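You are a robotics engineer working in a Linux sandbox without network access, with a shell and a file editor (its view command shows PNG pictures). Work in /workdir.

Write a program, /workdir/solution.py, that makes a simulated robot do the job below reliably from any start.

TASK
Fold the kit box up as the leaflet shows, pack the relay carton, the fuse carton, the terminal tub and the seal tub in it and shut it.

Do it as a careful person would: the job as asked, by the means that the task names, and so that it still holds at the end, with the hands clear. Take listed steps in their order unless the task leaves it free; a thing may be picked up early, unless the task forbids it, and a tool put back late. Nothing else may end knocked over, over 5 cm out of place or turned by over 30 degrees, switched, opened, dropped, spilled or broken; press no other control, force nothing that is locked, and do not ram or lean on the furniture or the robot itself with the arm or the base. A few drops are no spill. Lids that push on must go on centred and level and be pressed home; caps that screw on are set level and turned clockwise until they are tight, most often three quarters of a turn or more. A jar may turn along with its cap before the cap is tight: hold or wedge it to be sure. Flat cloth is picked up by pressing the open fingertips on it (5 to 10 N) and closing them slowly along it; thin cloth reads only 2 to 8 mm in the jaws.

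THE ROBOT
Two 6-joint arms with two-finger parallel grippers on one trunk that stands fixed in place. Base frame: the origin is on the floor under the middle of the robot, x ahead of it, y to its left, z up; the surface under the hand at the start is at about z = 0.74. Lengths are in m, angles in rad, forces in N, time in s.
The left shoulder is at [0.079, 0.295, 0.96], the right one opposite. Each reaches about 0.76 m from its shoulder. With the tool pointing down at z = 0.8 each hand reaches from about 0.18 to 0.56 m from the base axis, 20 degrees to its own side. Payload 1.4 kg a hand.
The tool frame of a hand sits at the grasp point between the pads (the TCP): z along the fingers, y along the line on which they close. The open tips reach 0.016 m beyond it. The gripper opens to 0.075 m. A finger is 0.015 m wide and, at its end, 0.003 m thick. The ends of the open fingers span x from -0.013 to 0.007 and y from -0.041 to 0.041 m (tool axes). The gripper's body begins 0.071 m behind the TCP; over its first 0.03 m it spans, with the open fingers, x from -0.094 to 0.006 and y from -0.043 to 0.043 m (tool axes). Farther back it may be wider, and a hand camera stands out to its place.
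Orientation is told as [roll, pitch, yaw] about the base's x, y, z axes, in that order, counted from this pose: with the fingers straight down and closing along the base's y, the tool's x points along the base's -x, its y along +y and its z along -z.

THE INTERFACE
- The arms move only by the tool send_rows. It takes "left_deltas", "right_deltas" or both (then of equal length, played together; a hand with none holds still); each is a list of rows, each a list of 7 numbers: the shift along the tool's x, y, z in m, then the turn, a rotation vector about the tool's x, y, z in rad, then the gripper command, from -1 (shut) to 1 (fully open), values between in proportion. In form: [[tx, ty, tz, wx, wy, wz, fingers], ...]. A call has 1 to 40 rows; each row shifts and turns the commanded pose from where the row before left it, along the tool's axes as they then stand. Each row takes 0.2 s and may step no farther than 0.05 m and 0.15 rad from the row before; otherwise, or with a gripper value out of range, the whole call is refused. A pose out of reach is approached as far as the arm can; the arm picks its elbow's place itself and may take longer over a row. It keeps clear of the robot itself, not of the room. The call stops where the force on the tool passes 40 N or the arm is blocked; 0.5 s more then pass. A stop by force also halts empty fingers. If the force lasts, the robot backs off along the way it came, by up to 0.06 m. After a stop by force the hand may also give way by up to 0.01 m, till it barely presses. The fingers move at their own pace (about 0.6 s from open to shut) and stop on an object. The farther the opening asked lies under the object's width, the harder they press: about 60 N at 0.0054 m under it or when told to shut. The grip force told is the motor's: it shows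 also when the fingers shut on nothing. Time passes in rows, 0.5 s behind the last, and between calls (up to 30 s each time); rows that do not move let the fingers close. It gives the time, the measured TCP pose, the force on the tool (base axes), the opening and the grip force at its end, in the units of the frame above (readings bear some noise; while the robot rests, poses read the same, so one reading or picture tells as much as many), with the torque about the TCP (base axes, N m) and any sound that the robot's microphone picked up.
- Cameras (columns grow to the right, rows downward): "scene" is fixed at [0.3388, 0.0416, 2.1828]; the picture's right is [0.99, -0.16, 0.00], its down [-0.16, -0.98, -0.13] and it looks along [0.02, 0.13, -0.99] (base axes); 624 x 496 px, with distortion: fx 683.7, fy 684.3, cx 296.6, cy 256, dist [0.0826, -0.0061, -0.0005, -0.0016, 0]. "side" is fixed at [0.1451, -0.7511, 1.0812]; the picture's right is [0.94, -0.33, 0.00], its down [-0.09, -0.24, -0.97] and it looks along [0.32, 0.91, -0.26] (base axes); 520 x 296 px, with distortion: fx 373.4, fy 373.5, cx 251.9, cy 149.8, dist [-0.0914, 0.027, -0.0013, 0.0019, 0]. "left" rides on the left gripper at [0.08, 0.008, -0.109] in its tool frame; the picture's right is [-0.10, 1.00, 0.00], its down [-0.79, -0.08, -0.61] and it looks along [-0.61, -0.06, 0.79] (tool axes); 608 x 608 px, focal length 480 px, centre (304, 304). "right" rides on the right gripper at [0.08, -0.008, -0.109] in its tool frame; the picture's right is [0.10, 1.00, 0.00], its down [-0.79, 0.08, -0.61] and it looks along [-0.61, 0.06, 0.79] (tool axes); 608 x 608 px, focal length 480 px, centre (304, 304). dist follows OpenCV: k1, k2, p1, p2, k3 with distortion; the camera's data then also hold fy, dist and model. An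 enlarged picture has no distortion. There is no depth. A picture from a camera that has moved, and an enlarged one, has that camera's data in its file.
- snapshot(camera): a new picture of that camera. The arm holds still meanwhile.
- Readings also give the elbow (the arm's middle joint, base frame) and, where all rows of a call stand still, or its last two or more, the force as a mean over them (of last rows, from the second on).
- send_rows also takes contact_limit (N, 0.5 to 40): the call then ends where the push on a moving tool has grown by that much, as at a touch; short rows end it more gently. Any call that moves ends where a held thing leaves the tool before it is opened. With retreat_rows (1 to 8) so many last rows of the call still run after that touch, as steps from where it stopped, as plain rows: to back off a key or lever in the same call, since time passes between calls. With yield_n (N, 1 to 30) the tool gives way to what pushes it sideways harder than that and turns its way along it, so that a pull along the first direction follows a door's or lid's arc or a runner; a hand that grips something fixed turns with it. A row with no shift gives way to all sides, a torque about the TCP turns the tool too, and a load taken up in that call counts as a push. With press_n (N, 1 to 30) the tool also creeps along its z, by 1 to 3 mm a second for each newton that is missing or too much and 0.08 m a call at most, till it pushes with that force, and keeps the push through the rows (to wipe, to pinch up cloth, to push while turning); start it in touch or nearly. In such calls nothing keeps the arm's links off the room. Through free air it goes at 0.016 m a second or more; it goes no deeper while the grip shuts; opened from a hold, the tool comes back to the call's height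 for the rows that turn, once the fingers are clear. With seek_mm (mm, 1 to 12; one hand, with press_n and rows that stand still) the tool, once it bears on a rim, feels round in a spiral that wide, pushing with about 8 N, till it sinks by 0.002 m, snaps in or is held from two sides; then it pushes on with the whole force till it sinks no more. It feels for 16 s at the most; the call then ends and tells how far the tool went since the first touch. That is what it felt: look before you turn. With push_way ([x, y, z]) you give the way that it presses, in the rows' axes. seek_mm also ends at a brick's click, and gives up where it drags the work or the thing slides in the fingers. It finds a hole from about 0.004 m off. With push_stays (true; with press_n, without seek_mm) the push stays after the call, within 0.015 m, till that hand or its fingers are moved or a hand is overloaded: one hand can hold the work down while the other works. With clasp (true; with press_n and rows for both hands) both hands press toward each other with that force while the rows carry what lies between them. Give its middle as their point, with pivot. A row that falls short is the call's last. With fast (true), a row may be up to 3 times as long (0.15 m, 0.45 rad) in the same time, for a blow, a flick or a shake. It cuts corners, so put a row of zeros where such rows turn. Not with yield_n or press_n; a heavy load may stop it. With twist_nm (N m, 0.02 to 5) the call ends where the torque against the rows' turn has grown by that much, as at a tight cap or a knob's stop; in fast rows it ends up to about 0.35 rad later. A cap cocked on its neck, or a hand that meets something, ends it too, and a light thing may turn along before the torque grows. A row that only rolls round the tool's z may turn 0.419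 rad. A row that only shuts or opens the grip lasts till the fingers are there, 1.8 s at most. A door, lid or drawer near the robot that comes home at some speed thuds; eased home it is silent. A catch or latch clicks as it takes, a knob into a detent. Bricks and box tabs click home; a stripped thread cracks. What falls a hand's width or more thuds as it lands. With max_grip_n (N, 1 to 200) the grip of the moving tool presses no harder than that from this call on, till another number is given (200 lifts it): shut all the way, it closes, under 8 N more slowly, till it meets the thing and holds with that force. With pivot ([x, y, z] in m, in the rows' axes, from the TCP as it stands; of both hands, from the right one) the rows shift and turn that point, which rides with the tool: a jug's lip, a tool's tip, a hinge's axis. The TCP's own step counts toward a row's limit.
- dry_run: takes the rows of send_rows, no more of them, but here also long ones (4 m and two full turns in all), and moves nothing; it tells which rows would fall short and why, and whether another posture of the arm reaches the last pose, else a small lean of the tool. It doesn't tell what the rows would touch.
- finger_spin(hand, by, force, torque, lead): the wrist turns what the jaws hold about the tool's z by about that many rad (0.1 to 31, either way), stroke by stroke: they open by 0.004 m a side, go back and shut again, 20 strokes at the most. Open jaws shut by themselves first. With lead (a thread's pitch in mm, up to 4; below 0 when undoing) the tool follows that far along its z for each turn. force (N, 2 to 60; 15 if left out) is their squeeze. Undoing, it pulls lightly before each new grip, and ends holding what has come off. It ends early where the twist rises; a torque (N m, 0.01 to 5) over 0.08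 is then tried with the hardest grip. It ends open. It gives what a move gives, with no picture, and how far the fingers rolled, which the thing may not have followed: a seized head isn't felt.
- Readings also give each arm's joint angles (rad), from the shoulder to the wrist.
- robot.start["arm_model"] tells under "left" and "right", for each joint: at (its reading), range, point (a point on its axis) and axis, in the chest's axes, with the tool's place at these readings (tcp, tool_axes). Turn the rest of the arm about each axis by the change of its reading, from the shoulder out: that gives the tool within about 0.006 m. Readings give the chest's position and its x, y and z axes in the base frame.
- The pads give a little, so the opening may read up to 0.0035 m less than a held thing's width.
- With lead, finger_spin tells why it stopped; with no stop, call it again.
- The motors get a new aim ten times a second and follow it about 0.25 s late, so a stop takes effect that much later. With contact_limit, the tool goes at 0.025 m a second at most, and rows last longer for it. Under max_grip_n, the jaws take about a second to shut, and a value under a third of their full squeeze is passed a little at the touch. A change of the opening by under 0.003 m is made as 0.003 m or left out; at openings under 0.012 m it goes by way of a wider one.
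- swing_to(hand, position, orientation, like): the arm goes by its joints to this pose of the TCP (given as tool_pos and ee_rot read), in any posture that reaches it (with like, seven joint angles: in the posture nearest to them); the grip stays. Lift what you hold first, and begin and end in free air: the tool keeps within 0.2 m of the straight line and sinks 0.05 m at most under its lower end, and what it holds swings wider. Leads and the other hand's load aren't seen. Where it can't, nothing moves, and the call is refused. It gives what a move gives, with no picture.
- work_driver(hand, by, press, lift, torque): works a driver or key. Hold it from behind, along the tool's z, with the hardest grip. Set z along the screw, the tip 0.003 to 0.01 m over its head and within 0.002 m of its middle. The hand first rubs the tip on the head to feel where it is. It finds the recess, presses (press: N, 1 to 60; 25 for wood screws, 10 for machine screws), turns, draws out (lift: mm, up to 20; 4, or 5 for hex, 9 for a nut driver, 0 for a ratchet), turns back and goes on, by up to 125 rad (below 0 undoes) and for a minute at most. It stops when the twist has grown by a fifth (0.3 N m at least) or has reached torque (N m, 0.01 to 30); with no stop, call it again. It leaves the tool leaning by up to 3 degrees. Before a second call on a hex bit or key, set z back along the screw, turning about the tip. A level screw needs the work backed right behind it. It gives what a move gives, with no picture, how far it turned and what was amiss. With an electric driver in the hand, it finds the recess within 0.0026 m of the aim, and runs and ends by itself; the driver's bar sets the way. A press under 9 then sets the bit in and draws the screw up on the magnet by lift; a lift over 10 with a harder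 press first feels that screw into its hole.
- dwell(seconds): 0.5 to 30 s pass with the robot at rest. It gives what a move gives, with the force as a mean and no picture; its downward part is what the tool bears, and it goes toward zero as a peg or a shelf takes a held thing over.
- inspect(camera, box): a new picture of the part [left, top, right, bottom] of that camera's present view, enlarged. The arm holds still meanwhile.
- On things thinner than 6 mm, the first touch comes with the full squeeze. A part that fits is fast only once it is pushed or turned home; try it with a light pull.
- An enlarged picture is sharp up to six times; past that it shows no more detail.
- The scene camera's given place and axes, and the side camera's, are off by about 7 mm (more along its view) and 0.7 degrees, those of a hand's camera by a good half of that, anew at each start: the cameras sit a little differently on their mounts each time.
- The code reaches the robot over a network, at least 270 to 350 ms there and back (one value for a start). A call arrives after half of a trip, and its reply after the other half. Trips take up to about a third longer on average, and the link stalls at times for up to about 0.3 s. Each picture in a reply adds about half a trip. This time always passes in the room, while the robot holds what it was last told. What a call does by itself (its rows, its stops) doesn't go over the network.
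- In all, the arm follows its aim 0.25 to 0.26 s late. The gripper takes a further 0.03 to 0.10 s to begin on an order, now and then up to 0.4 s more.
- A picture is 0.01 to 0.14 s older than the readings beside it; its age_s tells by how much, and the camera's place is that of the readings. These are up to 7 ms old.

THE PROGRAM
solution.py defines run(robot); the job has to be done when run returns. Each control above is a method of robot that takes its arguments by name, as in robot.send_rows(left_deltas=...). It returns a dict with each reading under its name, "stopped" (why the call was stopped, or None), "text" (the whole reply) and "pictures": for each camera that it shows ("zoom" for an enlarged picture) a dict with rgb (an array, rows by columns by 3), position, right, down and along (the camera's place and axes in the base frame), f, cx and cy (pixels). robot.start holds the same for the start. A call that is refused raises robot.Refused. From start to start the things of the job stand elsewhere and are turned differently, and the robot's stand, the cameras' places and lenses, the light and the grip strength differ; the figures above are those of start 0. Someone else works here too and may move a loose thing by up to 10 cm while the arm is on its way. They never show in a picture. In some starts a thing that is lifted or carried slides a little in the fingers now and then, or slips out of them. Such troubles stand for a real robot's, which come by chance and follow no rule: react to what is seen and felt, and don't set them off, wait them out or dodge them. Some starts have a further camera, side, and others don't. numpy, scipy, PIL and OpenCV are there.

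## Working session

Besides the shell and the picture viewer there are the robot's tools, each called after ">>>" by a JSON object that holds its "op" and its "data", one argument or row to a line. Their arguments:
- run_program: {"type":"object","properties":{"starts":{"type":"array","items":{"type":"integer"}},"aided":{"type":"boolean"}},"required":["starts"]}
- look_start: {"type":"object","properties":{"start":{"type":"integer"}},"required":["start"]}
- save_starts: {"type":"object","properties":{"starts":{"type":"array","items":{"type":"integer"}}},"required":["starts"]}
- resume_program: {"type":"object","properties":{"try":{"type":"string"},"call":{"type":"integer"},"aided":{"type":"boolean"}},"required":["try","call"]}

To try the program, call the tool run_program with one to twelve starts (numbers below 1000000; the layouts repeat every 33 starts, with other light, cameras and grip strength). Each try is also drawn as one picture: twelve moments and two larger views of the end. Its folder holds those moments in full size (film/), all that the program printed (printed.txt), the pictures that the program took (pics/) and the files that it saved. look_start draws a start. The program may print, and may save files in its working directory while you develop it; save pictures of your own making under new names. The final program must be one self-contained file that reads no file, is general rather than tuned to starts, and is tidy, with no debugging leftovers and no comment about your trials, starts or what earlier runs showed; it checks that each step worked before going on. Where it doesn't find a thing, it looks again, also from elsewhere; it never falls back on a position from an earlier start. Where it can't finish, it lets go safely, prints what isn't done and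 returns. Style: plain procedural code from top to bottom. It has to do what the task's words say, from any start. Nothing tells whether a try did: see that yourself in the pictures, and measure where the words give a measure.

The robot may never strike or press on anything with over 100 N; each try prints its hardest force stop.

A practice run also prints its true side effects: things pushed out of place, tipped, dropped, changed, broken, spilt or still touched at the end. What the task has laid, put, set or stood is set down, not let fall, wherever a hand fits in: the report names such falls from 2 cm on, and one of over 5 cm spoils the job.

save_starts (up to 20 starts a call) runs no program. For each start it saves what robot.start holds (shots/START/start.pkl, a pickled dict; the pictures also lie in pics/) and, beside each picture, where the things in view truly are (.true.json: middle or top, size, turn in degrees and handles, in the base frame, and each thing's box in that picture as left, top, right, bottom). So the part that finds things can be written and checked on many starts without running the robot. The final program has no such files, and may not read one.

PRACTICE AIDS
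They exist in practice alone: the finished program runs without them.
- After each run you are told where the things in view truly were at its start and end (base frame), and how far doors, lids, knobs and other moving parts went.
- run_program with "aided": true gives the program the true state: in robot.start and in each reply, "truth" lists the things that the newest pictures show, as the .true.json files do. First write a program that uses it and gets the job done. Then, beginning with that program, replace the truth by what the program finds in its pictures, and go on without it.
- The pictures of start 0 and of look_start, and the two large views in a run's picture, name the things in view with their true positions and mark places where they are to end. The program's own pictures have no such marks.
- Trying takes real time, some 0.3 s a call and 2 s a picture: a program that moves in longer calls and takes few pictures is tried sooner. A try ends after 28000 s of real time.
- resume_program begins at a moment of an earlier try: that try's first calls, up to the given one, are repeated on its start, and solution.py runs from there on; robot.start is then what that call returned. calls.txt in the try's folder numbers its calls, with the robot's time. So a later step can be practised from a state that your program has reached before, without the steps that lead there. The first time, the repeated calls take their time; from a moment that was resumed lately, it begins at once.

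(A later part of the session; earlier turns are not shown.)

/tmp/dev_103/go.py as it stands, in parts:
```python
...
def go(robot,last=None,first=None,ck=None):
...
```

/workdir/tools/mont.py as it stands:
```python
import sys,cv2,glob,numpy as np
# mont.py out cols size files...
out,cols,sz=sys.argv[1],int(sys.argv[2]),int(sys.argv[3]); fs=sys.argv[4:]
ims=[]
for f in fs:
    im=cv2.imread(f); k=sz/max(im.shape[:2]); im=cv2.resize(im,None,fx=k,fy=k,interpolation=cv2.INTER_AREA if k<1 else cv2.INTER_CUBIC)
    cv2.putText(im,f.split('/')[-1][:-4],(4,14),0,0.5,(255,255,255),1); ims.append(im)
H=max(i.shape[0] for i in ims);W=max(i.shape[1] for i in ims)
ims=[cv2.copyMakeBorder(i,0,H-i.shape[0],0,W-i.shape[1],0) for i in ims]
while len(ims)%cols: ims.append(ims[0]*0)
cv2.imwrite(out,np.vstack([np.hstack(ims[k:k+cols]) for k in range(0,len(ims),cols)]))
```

```bash
cd /workdir && cat dev/dbg.py dev/go.py /tmp/solution_dev.py; cat tools/seg.sh tools/sum.sh; ls runs/104_start417/pics | tail -60 | tr '\n' ' '
```

```text
"""development wrapper: logging, overlays, checkpoints"""
import pickle,os,time,json,sys
import core
from core import *
np.set_printoptions(precision=1,suppress=True,linewidth=190)
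TRUE={'rside':'right side','lside':'left side','rfe':'right front ear','lfe':'left front ear','rbe':'right back ear','lbe':'left back ear','front':'front wall','top':'wall top','inner':'inner wall','back':'back wall','lid':'lid','rwing':'right lid wing','lwing':'left lid wing','flap':'lid flap'}
D=types.SimpleNamespace(strict=False,n=0,truth={},seen={},f=None,t0=time.time())
def log(*a):
    if D.f is None: D.f=open('log.txt','a')
    print('[%d]'%D.n,*a,file=D.f); D.f.flush()
class Wrap:
    def __init__(s,r): s.r=r; s.start=r.start; s.Refused=r.Refused; s.see(r.start)
    def see(s,r):
        D.seen={t['name']:t for t in r.get('truth',[])} or D.seen; D.truth.update(D.seen)
    def __getattr__(s,k):
        def f(**kw):
            D.n+=1
            r=getattr(s.r,k)(**kw); s.see(r)
            if r.get('stopped'): log('STOPPED',r['stopped'])
            ex=[l for l in r['text'].split('\n') if not l.startswith(('clock','stops so far','stopped in row','left_','right_','chest','left joints','right joints'))]
            if ex and k not in('inspect','snapshot','dry_run'): log('TEXT',str(ex)[:220])
            if k=='send_rows' and 'out of reach' in r['text'] and D.strict: raise SystemExit('short')
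            return r
        return f
def tang(): return {n:D.seen['kit box '+m]['now'] for n,m in TRUE.items() if 'kit box '+m in D.seen}
def tbox():
    b=D.truth.get('kit box'); return (b['centre'],b['yaw'],b['tilt']) if b else None
def inbox(h): return inv(at(0,0,0,np.eye(3)))@tip(h)
def show(tag='',hands=HANDS):
    log(tag,*['%s %s F%s'%(h[0],inbox(h)[:3,3]*1000,np.array(S.now[h+'_wrist_force'])) for h in hands],' '.join('%s=%.0f'%kv for kv in tang().items() if abs(kv[1])>=1),tbox())
def overlay(camera,p,x=None,k=1,edges=True):
    x=S.x if x is None else x
    im=p['rgb'][:,:,::-1].copy(); C=camera_pose(camera,p,x); F=panel_frames(box_pose(x),x[FOLDS])
    if k!=1: im=cv2.resize(im,None,fx=k,fy=k,interpolation=cv2.INTER_CUBIC)
    for i,o in enumerate(OUTLINES):
        P=apply(F[i],np.c_[o,np.zeros(len(o))])
        if ((P-C[:3,3])@C[:3,2]).min()>0.01: cv2.polylines(im,[np.round(((project(p,C,P)+0.5)*k-0.5)*16).astype(np.int32)],True,(0,255,255),1,cv2.LINE_AA,4)
    if edges:
        for u in card_edges(camera,p,C)[0]: im[int((u[1]+.5)*k),int((u[0]+.5)*k)]=(255,0,255)
    for h in HANDS:
        for s in(-1,1):
            u=project(p,C,apply(tip(h),[0.0055,s*(S.now[h+'_gripper_width']/2+.001),0])); cv2.circle(im,tuple(int(v) for v in np.clip((u+.5)*k,-999,9999)),2,(0,0,255),-1)
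    return im
def state(): return {k:v for k,v in vars(S).items() if k!='robot'}
core.checkpoint=lambda n:save(n)
_absorb=core.absorb; _look=core.look; _take=core.take; _close=core.take_close
def keep(f):
    def g(*a): D.pic=f(*a); D.before=pickle.dumps({k:v for k,v in state().items() if k not in('scene','now','spots')}); return D.pic
    return g
core.take=take=keep(_take); core.take_close=take_close=keep(_close)
def look_(camera,*a):
    os.makedirs('ov',exist_ok=True); t0={h:inbox(h)[:3,3] for h in HANDS}; t=time.process_time(); S.last_fit=(0,0,0)
    ok=_look(camera,*a); ta=tang(); p=D.pic; t=time.process_time()-t
    st=pickle.loads(D.before); st['now']={k:v for k,v in S.now.items() if k!='pictures'}
    pickle.dump((camera,p,a,{},st,dict(D.seen)),open('ov/%03d.pkl'%D.n,'wb'))
    log('look',camera,ok,'fit %.2f n%d r%.0f'%S.last_fit,'c%.0f'%contradiction(S.x,*evidence(camera,p)),*[(inbox(h)[:3,3]-t0[h])*1000 for h in HANDS if h==camera],'box',S.x[:2]*1000,'%.1f'%(S.x[5]/DEG),tboxs()," ".join('%s=%.0f/%s'%(n,fold(n),'%.0f'%ta[n] if n in ta else '?') for n in NAMES[1:] if abs(fold(n))>1.5 or abs(ta.get(n,0))>1.5))
    cv2.imwrite('ov/%03d.jpg'%D.n,overlay(camera,p)); return ok
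core.look=look=look_
_note=core.note
def note_(r):
    _note(r)
    if 'left_tool_pos' in r:
        with open('lag.pkl','ab') as f: pickle.dump((D.n,dict(S.aim),dict(S.q),{k:v for k,v in r.items() if k.startswith(('left_','right_','clock'))}),f)
core.note=note=note_
def save(name):
    pickle.dump((D.n,state(),D.truth),open('ck_%s.pkl'%name,'wb')); log('CHECKPOINT',name,'call',D.n,'clock',S.now['clock'],'real %.0f'%(time.time()-D.t0))
def load(robot,path):
    D.n,st,D.truth=pickle.load(open(path,'rb')); S.adrift=set(HANDS); S.vain_spot=frame(); S.vain_grasps=[]; vars(S).update(st); S.robot=Wrap(robot)
    if 'grip' in st and 'width' not in st:
        S.width={h:(g+1)*37.5 for h,g in S.grip.items()}; S.goal={h:Step(M,S.width[h],st.get('push',{}).get(h,np.zeros(3))) for h,M in S.goal.items()}
def use_truth(doubt=1.0):
    for n,a in tang().items(): expect(n,a,doubt)
def lean_of(h):
    z=-inbox(h)[:3,2]; return np.array([np.arctan2(z[0],z[2]),np.arctan2(z[1],z[2])])/DEG
def status(hands=HANDS):
    B=inv(at(0,0,0,np.eye(3)))
    return ' '.join('%s%s e%s F%s w%.0f'%(h[0].upper(),inbox(h)[:3,3]*1000,(inbox(h)[:3,3]-(B@S.goal[h].pose)[:3,3])*1000 if h in S.goal else '',(rz(S.x[5]).T@np.array(S.now[h+'_wrist_force'])).round().astype(int),S.now[h+'_gripper_width']*1000) for h in hands)+' | '+' '.join('%s=%.0f'%kv for kv in tang().items() if abs(kv[1])>=1)+' '+tboxs()
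def tboxs():
    b=tbox(); return '(%.0f %.0f %.0f y%.0f t%.0f)'%(*(np.array(b[0])*1000),b[1],b[2]) if b else ''
_follow=core.follow
def follow_(paths,*a,**kw):
    r=_follow(paths,*a,**kw); log(sys._getframe(1).f_code.co_name,status(paths)); return r
core.follow=follow=follow_
def peek(tag=''):
    p=take_close(apply(box_pose(),[0,0.03,0.03]),0.2); cv2.imwrite('peek%03d.jpg'%D.n,p['rgb'][:,:,::-1]); log('peek',tag,status([]))

core.trace=lambda tag: log(tag,status([]),'t%.0f real %.0f'%(S.now['clock'],time.time()-D.t0))
def stepwise(mod,snap=None):
    """run every step of a follow as its own call, for finer logs"""
    def f(paths,*a,**kw):
        n=max(map(len,paths.values())); name=sys._getframe(1).f_code.co_name
        for k in range(n):
            r=_follow({h:[p[min(k,len(p)-1)]] for h,p in paths.items()},*a,**kw); log(name,k,status(paths))
        if snap: cv2.imwrite('side%03d.jpg'%D.n,take(snap)['rgb'][:,:,::-1])
        return r
    mod.follow=f
def report(name,f):
    t=D.truth.get(name)
    log('ITEM',name,None if f is None else '%s y%.0f %s m%.1f'%(f.centre*1000,f.yaw/DEG,f.size,f.misfit),'true',t and (t['centre'],t['yaw'],t['tilt']))
core.report=report

_settle=core.settle
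def settle_(hands,*a,**kw):
    r=_settle(hands,*a,**kw); log('settle',status(hands)); return r
core.settle=settle=settle_
def load_ov(robot,run,n):
    """state as it was just before look n of a run; resume at call n"""
    import glob
    load(robot,sorted(glob.glob('/workdir/runs/%s/ck_*.pkl'%run))[0])
    camera,p,a,_,st,seen=pickle.load(open('/workdir/runs/%s/ov/%03d.pkl'%(run,n),'rb'))
    vars(S).update(st); D.n=n; D.seen=seen; D.truth.update(seen)
def load_lag(robot,run,ck,n):
    """estimator from an earlier checkpoint, commanded poses as they were at call n"""
    load(robot,'/workdir/runs/%s/ck_%s.pkl'%(run,ck)); f=open('/workdir/runs/%s/lag.pkl'%run,'rb')
    while True:
        k,aim,q,r=pickle.load(f)
        if k>n: break
        last=aim,q,r
    S.aim,S.q,r=last; S.now=dict(S.now,**r); S.goal={}; S.adrift=set(); D.n=n
    S.width={h:(0 if r[h+'_gripper_width']<0.003 else r[h+'_gripper_width']*1000) for h in HANDS}
"""development driver: stages with checkpoints"""
from dbg import *
import dbg, main, traceback, glob, subprocess
def find_ck(robot):
    t=robot.start['clock']
    out=subprocess.run('grep -H CHECKPOINT /workdir/runs/0[6-9]*/log.txt /workdir/runs/[1-9]*/log.txt',shell=True,capture_output=True,text=True).stdout
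    best=None
    for l in out.splitlines():
        w=l.split(); 
        if abs(float(w[w.index('clock')+1])-t)<4:
            p=os.path.dirname(l.split(':')[0])+'/ck_%s.pkl'%w[2]; st=pickle.load(open(p,'rb'))[1]
            if 'left_tool_pos' not in robot.start or np.allclose(st['now']['left_tool_pos'],robot.start['left_tool_pos'],atol=1e-3): best=p,w[2]
    return best
def go(robot,last=None,first=None,ck=None):
    names=[f.__name__ for _,f in main.STAGES]; k=0
    if ck: load(robot,glob.glob('/workdir/runs/'+ck)[0]); k=names.index(first)
    elif robot.start['clock']>1:
        p,name=find_ck(robot); load(robot,p); k=names.index(first or name)+(first is None); log('FROM',p)
    else: begin(Wrap(robot))
    try:
        for _,f in main.STAGES[k:names.index(last)+1 if last else 99]:
            main.carry_out(f); log('STAGE',f.__name__,status([])); save(f.__name__)
        print('done',status([]))
    except Unfinished as e: log('UNFINISHED',e); print('UNFINISHED',e); release(*HANDS); withdraw(*HANDS)
    except Exception: log('CRASH',traceback.format_exc()); print('CRASH',traceback.format_exc()[-300:])
import sys; sys.path.insert(0,'/workdir/dev')
from go import *
def run(robot): go(robot)
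#!/bin/bash
# seg.sh run 'from' 'to' width dropfolds grepv
for d in $(ls -d /workdir/runs/$1 2>/dev/null || ls -d /workdir/runs/$1*); do echo $d; awk "/$2/{f=1} f; /$3/{f=0}" $d/log.txt | grep -Ev "${6:-zzzz}" | sed -E "s/  */ /g; s/\[ /[/g; s/ \]/]/g; s/\.( |\])/\1/g; s/([0-9])\.[0-9]([] ])/\1\2/g; s/\b(${5:-zzz})=[-0-9~\/?]+ ?//g" | cut -c1-${4:-200}; done
#!/bin/bash
# sum.sh runprefix : retries, stops and failed looks
for d in /workdir/runs/$1*; do echo "== ${d##*_} $(grep -E "BEGIN|LOST|UNFIN|carry [0-9]" $d/log.txt | sed -E 's/ +\|.*//; s/ \[\(.*//; s/BEGIN //; s/raising the /R/; s/turning the /T/; s/ wall//; s/ ears in//; s/\[[0-9]+\] //; s/ of /\//; s/rolling the front/roll/; s/moving the box/mv/; s/folding the wings and the flap/W/; s/shutting the lid/shut/; s/carry /c/' | tr '\n' ' ')"; grep STOPPED $d/log.txt | grep -v "left the tool" | cut -c1-100; grep "look.*False" $d/log.txt | cut -c1-110; grep -c "out of reach" $d/log.txt | grep -v '^0' | sed 's/^/short:/'; done
182_left.json 182_left.png 185_right.json 185_right.png 189_right.json 189_right.png 199_zoom.json 199_zoom.png 201_right.json 201_right.png 205_left.json 205_left.png 208_left.json 208_left.png 212_left.json 212_left.png 222_zoom.json 222_zoom.png 224_right.json 224_right.png 227_left.json 227_left.png 234_left.json 234_left.png 243_right.json 243_right.png 248_zoom.json 248_zoom.png 250_right.json 250_right.png 254_left.json 254_left.png 263_right.json 263_right.png 268_zoom.json 268_zoom.png 271_scene.json 271_scene.png 272_zoom.json 272_zoom.png 273_scene.json 273_scene.png 274_zoom.json 274_zoom.png 275_scene.json 275_scene.png 276_zoom.json 276_zoom.png 277_scene.json 277_scene.png 278_zoom.json 278_zoom.png 279_scene.json 279_scene.png 280_zoom.json 280_zoom.png 281_scene.json 281_scene.png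 282_zoom.json 282_zoom.png 
```

```bash
cd /workdir && cat dev/moves.py
```

```text
import core
from core import *
from steps import *
from items import *

# ---------------------------------------------------------------- bringing the box where the arms can work on it

VIEWS = [  # place of the fingertips (mm) and stance from which a hand's camera looks at the blank
    ((60, 30, 130), (-60, -30, 15)), ((60, 40, 90), (-100, 0, 25)), ((60, 10, 110), (-10, -90, 10)),
    ((100, 20, 50), (-80, 0, 35)), ((40, 60, 60), (-50, -60, 15))]
ALONGSIDE = [(0.437, -0.025, -92), (0.435, -0.04, -94), (0.4, -0.07, -98), (0.385, -0.12, -101), (0.375, -0.16, -105)]
PLACES = {  # for each part of the job, places for the box (x, y, yaw), from the one that the arms reach best
    'sides': ALONGSIDE + [(0.365, -0.212, -94)],
    'left ears': ALONGSIDE + [(0.333, -0.188, -114)],
    'right ears': ALONGSIDE + [(0.405, -0.195, -112)],
    'front': [(0.437, -0.025, -92), (0.435, -0.04, -94), (0.435, -0.11, -95), (0.43, -0.16, -97), (0.435, -0.21, -93)],
    'lid': [(0.385, 0, -92), (0.37, -0.06, -95), (0.34, -0.12, -95), (0.32, -0.18, -95)],
    'wings': [(0.385, 0, -92), (0.37, -0.04, -95), (0.355, -0.05, -93), (0.328, -0.048, -88)],
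    'shut': [(0.385, 0, -92), (0.37, -0.04, -95), (0.365, -0.1, -94), (0.365, -0.16, -93)],
}
BLANK = RIM_POINT[::5]
BESIDE_WALL = np.vstack([BLANK, [-0.17, 0.18, 0.085], [-0.23, 0.09, 0.06]])
TAKEN_UP = {  # points that the box and the hands reach on the leaflet's side
    'sides': BESIDE_WALL, 'left ears': BESIDE_WALL, 'right ears': BESIDE_WALL,
    'front': np.vstack([BLANK, [-0.24, -0.04, 0.016]]), 'lid': BLANK,
    'wings': np.linspace((-0.34, 0.135, 0.05), (0.1, 0.135, 0.05), 20), 'shut': np.linspace((-0.085, 0.185, 0.1), (0.085, 0.185, 0.1), 9)}
MIDDLE = frame(p=(0, 0.055, 0))
GRIPS = [  # two points of the blank's edge (mm) with their outward bearings, and the force that squeezes them
    (((129.3, 45), 0), ((-129.3, 45), 180), 7), (((129.3, 50), 0), ((-129.3, -25), 180), 7),
    (((129.3, -25), 0), ((-129.3, 50), 180), 7), (((0, 267.3), 90), ((0, -156.2), -90), 5),
    (((50, 267.3), 90), ((-48, -159.2), -90), 5), (((-50, 267.3), 90), ((48, -159.2), -90), 5),
    (((129.3, 38), 0), ((-127.2, -85), 180), 6)]
TURNING_SPOTS = [(0.41, -0.03), (0.41, -0.12), (0.45, -0.06)]
Hold = collections.namedtuple('Hold', 'point outward along tilt')


def calibrate(hand, count):
    """Look at the flat blank from several sides, to learn where the hand and its camera truly are."""
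    middle = box_place() @ MIDDLE
    upright = place_of(min(middle[0, 3] - 0.055, 0.43), np.clip(middle[1, 3], -0.2, 0.2), -90)
    seen = 0
    for k, (place, stance) in enumerate(VIEWS * 2):
        M = upright @ inv(box_place()) @ step(hand, place, stance).pose
        while joint_room(hand, M) < 0.25 and np.linalg.norm((M[:3, 3] - SHOULDER[hand])[:2]) > 0.33:
            M = shifted(M, 0.01 * unit((SHOULDER[hand] - M[:3, 3]) * [1, 1, 0]))
        while stand_gaps(hand_points(M, 75)).min() < 0.05:
            M = shifted(M, [-0.01, 0, 0])
        if joint_room(hand, M) < 0.1 or room_gap(hand_points(M, 75)) < 0.03:
            continue
        travel(hand, Step(M, 75), speed=0.22)
        if not S.calibrated[hand]:
            absorb_fingertips(hand, take(hand))
        if look(hand):
            seen, S.calibrated[hand] = seen + 1, S.calibrated[hand] or seen > 0
        elif k % 2:
            withdraw(hand)
            locate()
        if seen == count:
            return withdraw(hand)
    raise Unfinished("the %s hand's camera could not make out the blank" % hand)


def locate(*doubtful, earlier=None):
    """Find the box from above and read these folds afresh; if need be, search the bench for it, also as folded earlier."""
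    box_may_have_moved(0.006, 0.04)
    if look('scene', *doubtful):
        return
    withdraw(*HANDS)
    x, P = S.x.copy(), S.P.copy()
    for turn in (30, 60, 180):
        for folds in [x[FOLDS]] if earlier is None else [x[FOLDS], earlier]:
            S.x, S.P = x.copy(), P.copy()
            S.x[FOLDS] = folds
            search_box(turn)
            if look('scene', *doubtful):
                return
    raise Unfinished('the box could not be made out')


def outline_gap(B):
    """How far the flat blank would be from the leaflet's stand at this place."""
    return stand_gaps(apply(B, BLANK)).min()


def best_place(part):
    """The place for a part of the job that the arms reach best, on the bench and clear of the leaflet."""
    for A, B in zip(PLACES[part], PLACES[part][1:]):
        for x, y, yaw in np.linspace(A, B, 8):
            x = max(x, S.edge + (0.07 if part in ('wings', 'shut') else 0.075))
            if x > 0.42 and 0.142 < x - S.edge < 0.178:
                x = S.edge + (0.142 if S.edge > 0.278 else 0.178)
            place = place_of(x, y, yaw)
            if stand_gaps(apply(place, TAKEN_UP[part])).min() > 0.018:
                return place
    return place


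def is_at(place, far=0.012, angle=4):
    return all(np.less(apart(box_place(), place), (far, angle * DEG)))


def way_through(*corners):
    """Places of the flat blank as its middle goes through these corners (x, y, yaw), giving way to the leaflet's stand."""
    way, least = [box_place()], min(0.015, outline_gap(box_place()))
    for A, B in zip(corners, corners[1:]):
        count = int(max(np.linalg.norm(np.subtract(A, B)[:2]) / 0.015, abs(A[2] - B[2]) / 6)) + 1
        way += [give_way(place_of(*corner) @ inv(MIDDLE), BLANK, least) for corner in np.linspace(A, B, count + 1)[1:]]
    return way


def on_edge(hold, out=0, z=0, force=(0, 0, 0)):
    """The outer finger's pad at a point of the blank's edge."""
    outward, aside = (np.array([cos(b), sin(b), 0]) for b in (hold.outward, hold.along))
    lean = 11 * outward + hold.tilt * aside
    stance = hold.along, np.arctan2(lean[1], lean[0]) / DEG, np.linalg.norm(lean)
    return step('right', np.r_[hold.point, z + 6 * sin(hold.tilt)] + out * outward, stance, 36, hold.outward, force)


def longest_hold(hand, point, outward, way):
    """For how many places of a way a hand can keep its pad on this point of the edge, and how it holds it then."""
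    along = min((outward - 90, outward + 90), key=lambda b: cos(b + yaw_of(way[0])))
    best = 0, None
    for hold in (Hold(point, outward, along, tilt) for tilt in (0, 14, 28)):
        held, count = inv(box_place()) @ on_edge(hold).pose, 0
        for B in way:
            if joint_room(hand, shifted(B @ held, 0.03 * UP)) < 0.15 or room_gap(hand_points(B @ held, 36)) < 0.02:
                break
            count += 1
        if count > best[0] and apply(way[0], np.r_[point, 0] * MM)[0] > S.edge + 0.02:
            best = count, hold
    return best


def best_grip(way):
    """The holds with which the two hands get farthest along a way: how many places, the holds and the squeeze."""
    best = 1, None, 0
    for one, other, squeeze in GRIPS:
        for edges in ((one, other), (other, one)):
            count, holds = len(way), {}
            for hand, edge in zip(HANDS, edges):
                if count > best[0]:
                    count, holds[hand] = longest_hold(hand, *edge, way[:count])
            if count > best[0]:
                best = count, holds, squeeze
    return best


def carries_needed(way):
    count = best_grip(way)[0]
    return np.inf if count == 1 else 1 if count == len(way) else 1 + carries_needed(way[count - 1:])


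def way_to(place):
    """The way to a place that takes the fewest carries: straight there, or with the blank turned about where there is room."""
    A, B = ((*(M @ MIDDLE)[:2, 3], yaw_of(M)) for M in (box_place(), place))
    turn = wrap((B[2] - A[2]) * DEG) / DEG
    options = []
    for yaw in A[2] + np.array([turn, turn - 360 * np.sign(turn)][:1 + (abs(turn) > 120)]):
        for corners in [[]] + [[(x, y, A[2]), (x, y, yaw)] for x, y in TURNING_SPOTS if x > S.edge + 0.08]:
            way = way_through(A, *corners, (*B[:2], yaw))
            options.append((carries_needed(way) + len(way) / 25, way))
            if options[0][0] < 3:
                return way
    cost, way = min(options, key=lambda option: option[0])
    if np.isinf(cost):
        raise Unfinished('the blank could not be brought within reach')
    return way


def carry_blank(way):
    """Squeeze the flat blank between a finger of each hand and carry it along a way as far as they can."""
    count, holds, squeeze = best_grip(way)
    core.trace('carry %d of %d %s' % (count, len(way), list(map(tuple, holds.values()))))  #dev

    def both(*steps):
        paths = {}
        for hand in HANDS:
            inward = unit(np.r_[np.subtract(holds[OTHER[hand]].point, holds[hand].point), 0])
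            paths[hand] = [on_edge(holds[hand], out, z, push * inward - down * UP) for out, z, push, down in steps]
        return paths
    for hand in HANDS:
        travel(hand, *both((10, 55, 0, 0), (10, 30, 0, 0))[hand])
        look_before(hand)
    follow(both((5, 12, 0, 0), (4, 6, 0, 0)), 0.05)
    settle(HANDS, 0.0015, 2)
    follow(both((4, 0, 0, 0), (4, 0, 0, 5)), 0.03)
    follow(both((4, 0, squeeze / 2, 5), (3, 0, squeeze, 5), (2, 0, squeeze, 2)), 0.02, rest=2)
    if max(map(astray, HANDS)) < 0.025:
        paths = both((0, 0, squeeze, 0), (0, 10, squeeze, 0))
        for B in way[1:count]:
            put_estimate(B)
            for hand, path in both((0, 10, squeeze, 0)).items():
                paths[hand] += path
        follow(paths, 0.05, 0.25)
    if max(map(astray, HANDS)) < 0.025:
        settle(HANDS, 0.004, 2)
        follow(both((0, 1, squeeze, 0), (0, 1, 0, 0), (10, 2, 0, 0)), 0.04)
    follow(both((12, 45, 0, 0)))
    box_may_have_moved(0.01, 0.06)


def lay_out():
    """Bring the flat blank to its place for folding, with the other things out of the way."""
    for _ in range(12):
        places = [best_place(part) for part in PLACES]
        there = is_at(places[0])
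        way = [box_place()] if there else way_to(places[0])
        make_room(way + places)
        locate()
        if not is_at(way[0]):
            continue
        if there:
            return
        try:
            carry_blank(way)
        except Lost:
            release(*HANDS)
        withdraw(*HANDS)
        locate()
    raise Unfinished('the blank could not be brought within reach')


def move_by_wall(place):
    """Pinch a side wall and draw the box to a place."""
    hand = 'right' if min(S.x[1], place[1, 3]) < -0.03 else 'left'
    take_wall(hand)
    follow({hand: [on_wall(hand, 30, 0)]}, 0.05)
    shift_box(hand, place)
    follow({hand: [on_wall(hand, 23, 0)]}, 0.05)
    set_grip(hand, 30)
    follow({hand: [on_wall(hand, 85, 30)]})
```

```bash
cd /workdir/runs/104_start417 && ls pics | grep png | sed -n 30,80p | tr '\n' ' '; python /workdir/tools/mont.py /tmp/m.png 4 300 pics/{199_zoom,201_right,205_left,208_left,212_left,222_zoom,224_right,227_left,234_left,243_right,248_zoom,268_zoom}.png
```

```text
049_zoom.png 050_zoom.png 051_scene.png 054_right.png 070_zoom.png 071_zoom.png 072_zoom.png 073_zoom.png 074_scene.png 077_right.png 090_zoom.png 091_zoom.png 092_zoom.png 093_zoom.png 094_scene.png 096_left.png 111_zoom.png 112_zoom.png 113_zoom.png 114_zoom.png 115_scene.png 117_left.png 130_zoom.png 131_zoom.png 132_zoom.png 133_zoom.png 134_zoom.png 137_left.png 140_right.png 154_zoom.png 155_zoom.png 156_zoom.png 157_zoom.png 158_zoom.png 159_zoom.png 161_left.png 163_left.png 166_left.png 169_right.png 171_right.png 174_right.png 182_left.png 185_right.png 189_right.png 199_zoom.png 201_right.png 205_left.png 208_left.png 212_left.png 222_zoom.png 224_right.png 
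```

View /tmp/m.png

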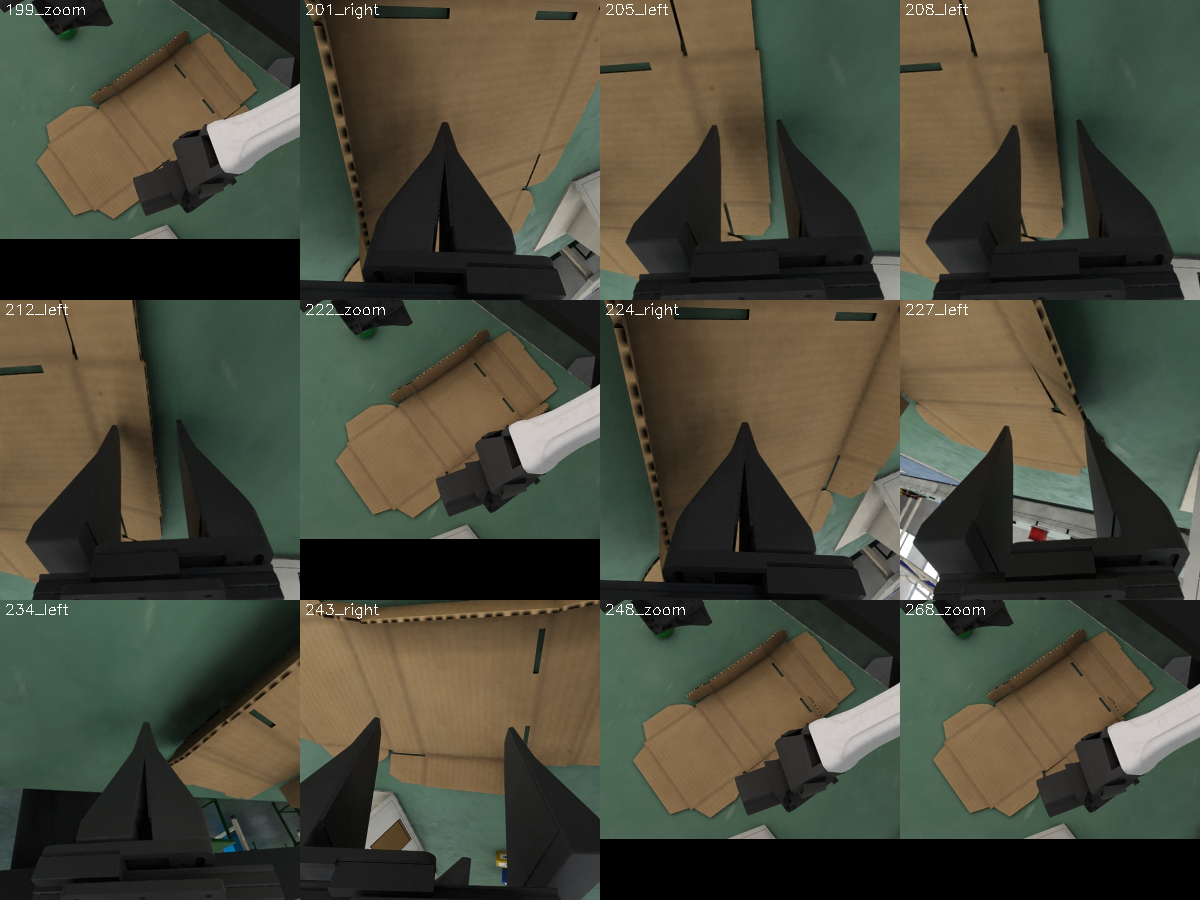

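```bash
cd /workdir && diff -rq dev /tmp/dev_103 | grep -v pycache; cat > solution.py <<'E'
import sys; sys.path.insert(0,'/workdir/dev')
from go import *
def run(robot): go(robot,'fold_sides')
E
```

```text
(no output)
```

>>> {"op": "run_program", "data": {
  "starts": [417,450,483,516],
  "aided": true
}}

```text
start 417: the program ran to its end; ended at 622 s after 247 calls; force stops 0; side effects: none; picture: runs/105_start417/film.png
truly, at the start (base frame, m): kit box middle [0.379, -0.038, 0.741], turned -118.0 degrees; relay carton middle [0.502, 0.129, 0.755], turned 65.0 degrees; kit box inside top [0.381, -0.039, 0.743], turned -118.0 degrees; fuse carton middle [0.385, 0.182, 0.75], turned 23.0 degrees; terminal tub middle [0.269, -0.25, 0.753], turned -143.0 degrees; seal tub middle [0.399, -0.343, 0.751], turned -73.0 degrees; kit box right side middle [0.329, -0.134, 0.741], turned to 0.0 degrees (shut 90.0, open 0.0); kit box right back ear middle [0.407, -0.174, 0.741], turned to 0.0 degrees (shut 90.0, open 0.0); kit box inner wall middle [0.257, 0.026, 0.741], turned to 0.0 degrees (shut 90.0, open 0.0); kit box wall top middle [0.279, 0.015, 0.741], turned to -0.0 degrees (shut 90.0, open 0.0); kit box front wall middle [0.301, 0.003, 0.741], turned to -0.0 degrees (shut 90.0, open 0.0); kit box left front ear middle [0.349, 0.1, 0.741], turned to -0.0 degrees (shut 90.0, open 0.0); kit box right front ear middle [0.249, -0.092, 0.741], turned to -0.0 degrees (shut 90.0, open 0.0); kit box right lid wing middle [0.488, -0.205, 0.741], turned to 0.0 degrees (shut 90.0, open 0.0); kit box left side middle [0.43, 0.058, 0.741], turned to 0.0 degrees (shut 90.0, open 0.0); kit box back wall middle [0.458, -0.079, 0.741], turned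 to -0.0 degrees (shut 90.0, open 0.0)
truly, at the end (base frame, m): kit box middle [0.382, -0.14, 0.742], turned -104.0 degrees; relay carton middle [0.491, 0.256, 0.755], turned 51.0 degrees; kit box inside top [0.383, -0.14, 0.743], turned -104.0 degrees; fuse carton middle [0.405, 0.245, 0.75], turned -9.0 degrees; terminal tub middle [0.394, -0.42, 0.753], turned -69.0 degrees; seal tub middle [0.359, -0.491, 0.751], turned -18.0 degrees; kit box left side middle [0.403, -0.053, 0.763], turned to 82.1 degrees (shut 90.0, open 0.0); kit box right side middle [0.36, -0.226, 0.763], turned to 84.5 degrees (shut 90.0, open 0.0); kit box left back ear middle [0.457, -0.091, 0.766], turned to 93.7 degrees (shut 90.0, open 0.0); kit box right back ear middle [0.427, -0.217, 0.765], turned to 90.5 degrees (shut 90.0, open 0.0); kit box left front ear middle [0.334, -0.063, 0.767], turned to 85.5 degrees (shut 90.0, open 0.0); kit box right front ear middle [0.304, -0.184, 0.765], turned to 87.0 degrees (shut 90.0, open 0.0); kit box right lid wing middle [0.527, -0.277, 0.742], turned to 0.0 degrees (shut 90.0, open 0.0); kit box left lid wing middle [0.574, -0.087, 0.742], turned to 0.0 degrees (shut 90.0, open 0.0); kit box back wall middle [0.467, -0.161, 0.742], turned to 0.0 degrees (shut 90.0, open 0.0); kit box front wall middle [0.296, -0.118, 0.742], turned to 0.0 degrees (shut 90.0, open 0.0)
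truly, parts that move: kit box right side turns from 90 (shut) to 0 (open) degrees: 0 at the start, 0 to 142.2 on the way, 84.5 at the end; kit box right back ear turns from 90 (shut) to 0 (open) degrees: 0 at the start, -17.4 to 154.2 on the way, 90.5 at the end; kit box inner wall turns from 90 (shut) to 0 (open) degrees: 0 at the start, 0 to 0 on the way, -0 at the end; kit box wall top turns from 90 (shut) to 0 (open) degrees: -0 at the start, -0 to -0 on the way, -0 at the end; kit box front wall turns from 90 (shut) to 0 (open) degrees: -0 at the start, -0 to -0 on the way, 0 at the end; kit box left front ear turns from 90 (shut) to 0 (open) degrees: -0 at the start, -17.1 to 143.5 on the way, 85.5 at the end; kit box right front ear turns from 90 (shut) to 0 (open) degrees: -0 at the start, -17.4 to 145.8 on the way, 87 at the end; kit box right lid wing turns from 90 (shut) to 0 (open) degrees: 0 at the start, 0 to 0 on the way, 0 at the end
done  | rside=84 lside=82 rfe=87 lfe=86 rbe=90 lbe=94 (382 -140 742 y-104 t0)

start 450: the program ran to its end; ended at 620 s after 237 calls; force stops 0; side effects: none; picture: runs/105_start450/film.png
truly, at the start (base frame, m): kit box middle [0.379, -0.038, 0.741], turned -118.0 degrees; relay carton middle [0.502, 0.129, 0.755], turned 65.0 degrees; kit box inside top [0.381, -0.039, 0.743], turned -118.0 degrees; fuse carton middle [0.385, 0.182, 0.75], turned 23.0 degrees; terminal tub middle [0.269, -0.25, 0.753], turned -143.0 degrees; seal tub middle [0.399, -0.343, 0.751], turned -73.0 degrees; kit box left front ear middle [0.349, 0.1, 0.741], turned to -0.0 degrees (shut 90.0, open 0.0); kit box front wall middle [0.301, 0.003, 0.741], turned to -0.0 degrees (shut 90.0, open 0.0); kit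 box wall top middle [0.279, 0.015, 0.741], turned to -0.0 degrees (shut 90.0, open 0.0); kit box inner wall middle [0.257, 0.026, 0.741], turned to 0.0 degrees (shut 90.0, open 0.0); kit box left side middle [0.43, 0.058, 0.741], turned to 0.0 degrees (shut 90.0, open 0.0); kit box right side middle [0.329, -0.134, 0.741], turned to 0.0 degrees (shut 90.0, open 0.0); kit box right front ear middle [0.249, -0.092, 0.741], turned to -0.0 degrees (shut 90.0, open 0.0); kit box right back ear middle [0.407, -0.174, 0.741], turned to 0.0 degrees (shut 90.0, open 0.0); kit box left back ear middle [0.507, 0.017, 0.741], turned to 0.0 degrees (shut 90.0, open 0.0); kit box back wall middle [0.458, -0.079, 0.741], turned to -0.0 degrees (shut 90.0, open 0.0)
truly, at the end (base frame, m): kit box middle [0.379, -0.141, 0.742], turned -103.0 degrees; relay carton middle [0.404, 0.343, 0.755], turned -172.0 degrees; kit box inside top [0.381, -0.141, 0.743], turned -103.0 degrees; fuse carton middle [0.407, 0.256, 0.75], turned -7.0 degrees; terminal tub middle [0.388, -0.426, 0.753], turned -72.0 degrees; seal tub middle [0.353, -0.496, 0.751], turned -16.0 degrees; kit box left side middle [0.4, -0.054, 0.763], turned to 81.8 degrees (shut 90.0, open 0.0); kit box right side middle [0.359, -0.227, 0.763], turned to 84.3 degrees (shut 90.0, open 0.0); kit box left back ear middle [0.455, -0.092, 0.766], turned to 93.1 degrees (shut 90.0, open 0.0); kit box left front ear middle [0.331, -0.065, 0.767], turned to 86.6 degrees (shut 90.0, open 0.0); kit box right back ear middle [0.427, -0.218, 0.765], turned to 87.9 degrees (shut 90.0, open 0.0); kit box right front ear middle [0.302, -0.186, 0.766], turned to 86.6 degrees (shut 90.0, open 0.0); kit box left lid wing middle [0.571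, -0.086, 0.742], turned to 0.0 degrees (shut 90.0, open 0.0); kit box right lid wing middle [0.526, -0.277, 0.742], turned to -0.0 degrees (shut 90.0, open 0.0); kit box back wall middle [0.465, -0.161, 0.742], turned to 0.0 degrees (shut 90.0, open 0.0); kit box front wall middle [0.294, -0.12, 0.742], turned to 0.0 degrees (shut 90.0, open 0.0)
truly, parts that move: kit box left front ear turns from 90 (shut) to 0 (open) degrees: -0 at the start, -14.4 to 145.4 on the way, 86.6 at the end; kit box front wall turns from 90 (shut) to 0 (open) degrees: -0 at the start, -0 to -0 on the way, 0 at the end; kit box wall top turns from 90 (shut) to 0 (open) degrees: -0 at the start, -0 to -0 on the way, 0 at the end; kit box inner wall turns from 90 (shut) to 0 (open) degrees: 0 at the start, 0 to 0 on the way, -0 at the end; kit box left side turns from 90 (shut) to 0 (open) degrees: 0 at the start, -0.1 to 141.2 on the way, 81.8 at the end; kit box right side turns from 90 (shut) to 0 (open) degrees: 0 at the start, -0.1 to 141.3 on the way, 84.3 at the end; kit box right front ear turns from 90 (shut) to 0 (open) degrees: -0 at the start, -14.6 to 145.4 on the way, 86.6 at the end; kit box right back ear turns from 90 (shut) to 0 (open) degrees: 0 at the start, -14.6 to 156.6 on the way, 87.9 at the end
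done  | rside=84 lside=82 rfe=87 lfe=87 rbe=88 lbe=93 (379 -141 742 y-103 t0)

start 483: the program ran to its end; ended at 681 s after 287 calls; force stops 0; side effects: none; picture: runs/105_start483/film.png
truly, at the start (base frame, m): kit box middle [0.379, -0.038, 0.741], turned -118.0 degrees; relay carton middle [0.502, 0.129, 0.755], turned 65.0 degrees; kit box inside top [0.381, -0.039, 0.743], turned -118.0 degrees; fuse carton middle [0.385, 0.182, 0.75], turned 23.0 degrees; terminal tub middle [0.269, -0.25, 0.753], turned -143.0 degrees; seal tub middle [0.399, -0.343, 0.751], turned -73.0 degrees; kit box left front ear middle [0.349, 0.1, 0.741], turned to -0.0 degrees (shut 90.0, open 0.0); kit box wall top middle [0.279, 0.015, 0.741], turned to -0.0 degrees (shut 90.0, open 0.0); kit box front wall middle [0.301, 0.003, 0.741], turned to -0.0 degrees (shut 90.0, open 0.0); kit box inner wall middle [0.257, 0.026, 0.741], turned to 0.0 degrees (shut 90.0, open 0.0); kit box left side middle [0.43, 0.058, 0.741], turned to 0.0 degrees (shut 90.0, open 0.0); kit box right side middle [0.329, -0.134, 0.741], turned to 0.0 degrees (shut 90.0, open 0.0); kit box left back ear middle [0.507, 0.017, 0.741], turned to 0.0 degrees (shut 90.0, open 0.0); kit box right front ear middle [0.249, -0.092, 0.741], turned to -0.0 degrees (shut 90.0, open 0.0); kit box back wall middle [0.458, -0.079, 0.741], turned to -0.0 degrees (shut 90.0, open 0.0); kit box right back ear middle [0.407, -0.174, 0.741], turned to 0.0 degrees (shut 90.0, open 0.0)
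truly, at the end (base frame, m): kit box middle [0.385, -0.151, 0.742], turned -103.0 degrees; relay carton middle [0.415, 0.336, 0.755], turned -175.0 degrees; kit box inside top [0.386, -0.152, 0.743], turned -103.0 degrees; fuse carton middle [0.416, 0.245, 0.75], turned -9.0 degrees; terminal tub middle [0.398, -0.425, 0.753], turned -89.0 degrees; seal tub middle [0.345, -0.516, 0.751], turned -22.0 degrees; kit box left side middle [0.405, -0.065, 0.763], turned to 82.6 degrees (shut 90.0, open 0.0); kit box right side middle [0.364, -0.238, 0.763], turned to 83.0 degrees (shut 90.0, open 0.0); kit box left back ear middle [0.459, -0.102, 0.766], turned to 94.1 degrees (shut 90.0, open 0.0); kit box left front ear middle [0.336, -0.076, 0.766], turned to 86.8 degrees (shut 90.0, open 0.0); kit box right back ear middle [0.43, -0.229, 0.766], turned to 91.7 degrees (shut 90.0, open 0.0); kit box right front ear middle [0.307, -0.197, 0.766], turned to 86.7 degrees (shut 90.0, open 0.0); kit box left lid wing middle [0.576, -0.097, 0.742], turned to 0.0 degrees (shut 90.0, open 0.0); kit box right lid wing middle [0.531, -0.287, 0.742], turned to 0.1 degrees (shut 90.0, open 0.0); kit box back wall middle [0.47, -0.172, 0.742], turned to 0.0 degrees (shut 90.0, open 0.0); kit box front wall middle [0.299, -0.131, 0.742], turned to 0.0 degrees (shut 90.0, open 0.0)
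truly, parts that move: kit box left front ear turns from 90 (shut) to 0 (open) degrees: -0 at the start, -16.5 to 145.7 on the way, 86.8 at the end; kit box wall top turns from 90 (shut) to 0 (open) degrees: -0 at the start, -0 to -0 on the way, -0 at the end; kit box front wall turns from 90 (shut) to 0 (open) degrees: -0 at the start, -0 to -0 on the way, 0 at the end; kit box inner wall turns from 90 (shut) to 0 (open) degrees: 0 at the start, 0 to 0 on the way, -0 at the end; kit box left side turns from 90 (shut) to 0 (open) degrees: 0 at the start, -0.1 to 141.9 on the way, 82.6 at the end; kit box right side turns from 90 (shut) to 0 (open) degrees: 0 at the start, 0 to 141.1 on the way, 83 at the end; kit box left back ear turns from 90 (shut) to 0 (open) degrees: 0 at the start, -16.5 to 157.7 on the way, 94.1 at the end; kit box right front ear turns from 90 (shut) to 0 (open) degrees: -0 at the start, -14.1 to 145.4 on the way, 86.7 at the end
done  | rside=83 lside=83 rfe=87 lfe=87 rbe=92 lbe=94 (385 -151 742 y-103 t0)

start 516: the program ran to its end; ended at 569 s after 225 calls; force stops 0; side effects: none; picture: runs/105_start516/film.png
truly, at the start (base frame, m): kit box middle [0.379, -0.038, 0.741], turned -118.0 degrees; relay carton middle [0.502, 0.129, 0.755], turned 65.0 degrees; kit box inside top [0.381, -0.039, 0.743], turned -118.0 degrees; fuse carton middle [0.385, 0.182, 0.75], turned 23.0 degrees; terminal tub middle [0.269, -0.25, 0.753], turned -143.0 degrees; seal tub middle [0.399, -0.343, 0.751], turned -73.0 degrees; kit box left front ear middle [0.349, 0.1, 0.741], turned to -0.0 degrees (shut 90.0, open 0.0); kit box right side middle [0.329, -0.134, 0.741], turned to 0.0 degrees (shut 90.0, open 0.0);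 kit box right back ear middle [0.407, -0.174, 0.741], turned to 0.0 degrees (shut 90.0, open 0.0); kit box inner wall middle [0.257, 0.026, 0.741], turned to 0.0 degrees (shut 90.0, open 0.0); kit box wall top middle [0.279, 0.015, 0.741], turned to -0.0 degrees (shut 90.0, open 0.0); kit box front wall middle [0.301, 0.003, 0.741], turned to -0.0 degrees (shut 90.0, open 0.0); kit box left side middle [0.43, 0.058, 0.741], turned to 0.0 degrees (shut 90.0, open 0.0); kit box right front ear middle [0.249, -0.092, 0.741], turned to -0.0 degrees (shut 90.0, open 0.0); kit box right lid wing middle [0.488, -0.205, 0.741], turned to 0.0 degrees (shut 90.0, open 0.0); kit box back wall middle [0.458, -0.079, 0.741], turned to -0.0 degrees (shut 90.0, open 0.0)
truly, at the end (base frame, m): kit box middle [0.393, -0.135, 0.742], turned -102.0 degrees; relay carton middle [0.471, 0.323, 0.755], turned -175.0 degrees; kit box inside top [0.394, -0.136, 0.743], turned -102.0 degrees; fuse carton middle [0.416, 0.251, 0.75], turned -6.0 degrees; terminal tub middle [0.401, -0.521, 0.753], turned -108.0 degrees; seal tub middle [0.489, -0.449, 0.751], turned -3.0 degrees; kit box left side middle [0.411, -0.047, 0.763], turned to 81.0 degrees (shut 90.0, open 0.0); kit box right side middle [0.374, -0.222, 0.763], turned to 84.0 degrees (shut 90.0, open 0.0); kit box left back ear middle [0.467, -0.084, 0.766], turned to 93.4 degrees (shut 90.0, open 0.0); kit box right back ear middle [0.441, -0.211, 0.765], turned to 90.3 degrees (shut 90.0, open 0.0); kit box left front ear middle [0.343, -0.06, 0.767], turned to 87.3 degrees (shut 90.0, open 0.0); kit box right front ear middle [0.317, -0.183, 0.766], turned to 87.3 degrees (shut 90.0, open 0.0); kit box right lid wing middle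 [0.543, -0.267, 0.742], turned to -0.0 degrees (shut 90.0, open 0.0); kit box left lid wing middle [0.583, -0.075, 0.742], turned to 0.0 degrees (shut 90.0, open 0.0); kit box back wall middle [0.479, -0.154, 0.742], turned to 0.0 degrees (shut 90.0, open 0.0); kit box front wall middle [0.306, -0.117, 0.741], turned to -0.0 degrees (shut 90.0, open 0.0)
truly, parts that move: kit box left front ear turns from 90 (shut) to 0 (open) degrees: -0 at the start, -12.1 to 146.7 on the way, 87.3 at the end; kit box right side turns from 90 (shut) to 0 (open) degrees: 0 at the start, -0.1 to 142.4 on the way, 84 at the end; kit box right back ear turns from 90 (shut) to 0 (open) degrees: 0 at the start, -18.2 to 154.2 on the way, 90.3 at the end; kit box inner wall turns from 90 (shut) to 0 (open) degrees: 0 at the start, 0 to 0 on the way, -0 at the end; kit box wall top turns from 90 (shut) to 0 (open) degrees: -0 at the start, -0 to -0 on the way, 0 at the end; kit box front wall turns from 90 (shut) to 0 (open) degrees: -0 at the start, -0 to 0.1 on the way, -0 at the end; kit box left side turns from 90 (shut) to 0 (open) degrees: 0 at the start, -0.1 to 140.2 on the way, 81 at the end; kit box right front ear turns from 90 (shut) to 0 (open) degrees: -0 at the start, -18.2 to 146.2 on the way, 87.3 at the end
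done  | rside=84 lside=81 rfe=87 lfe=87 rbe=90 lbe=93 (393 -135 742 y-102 t0)
```

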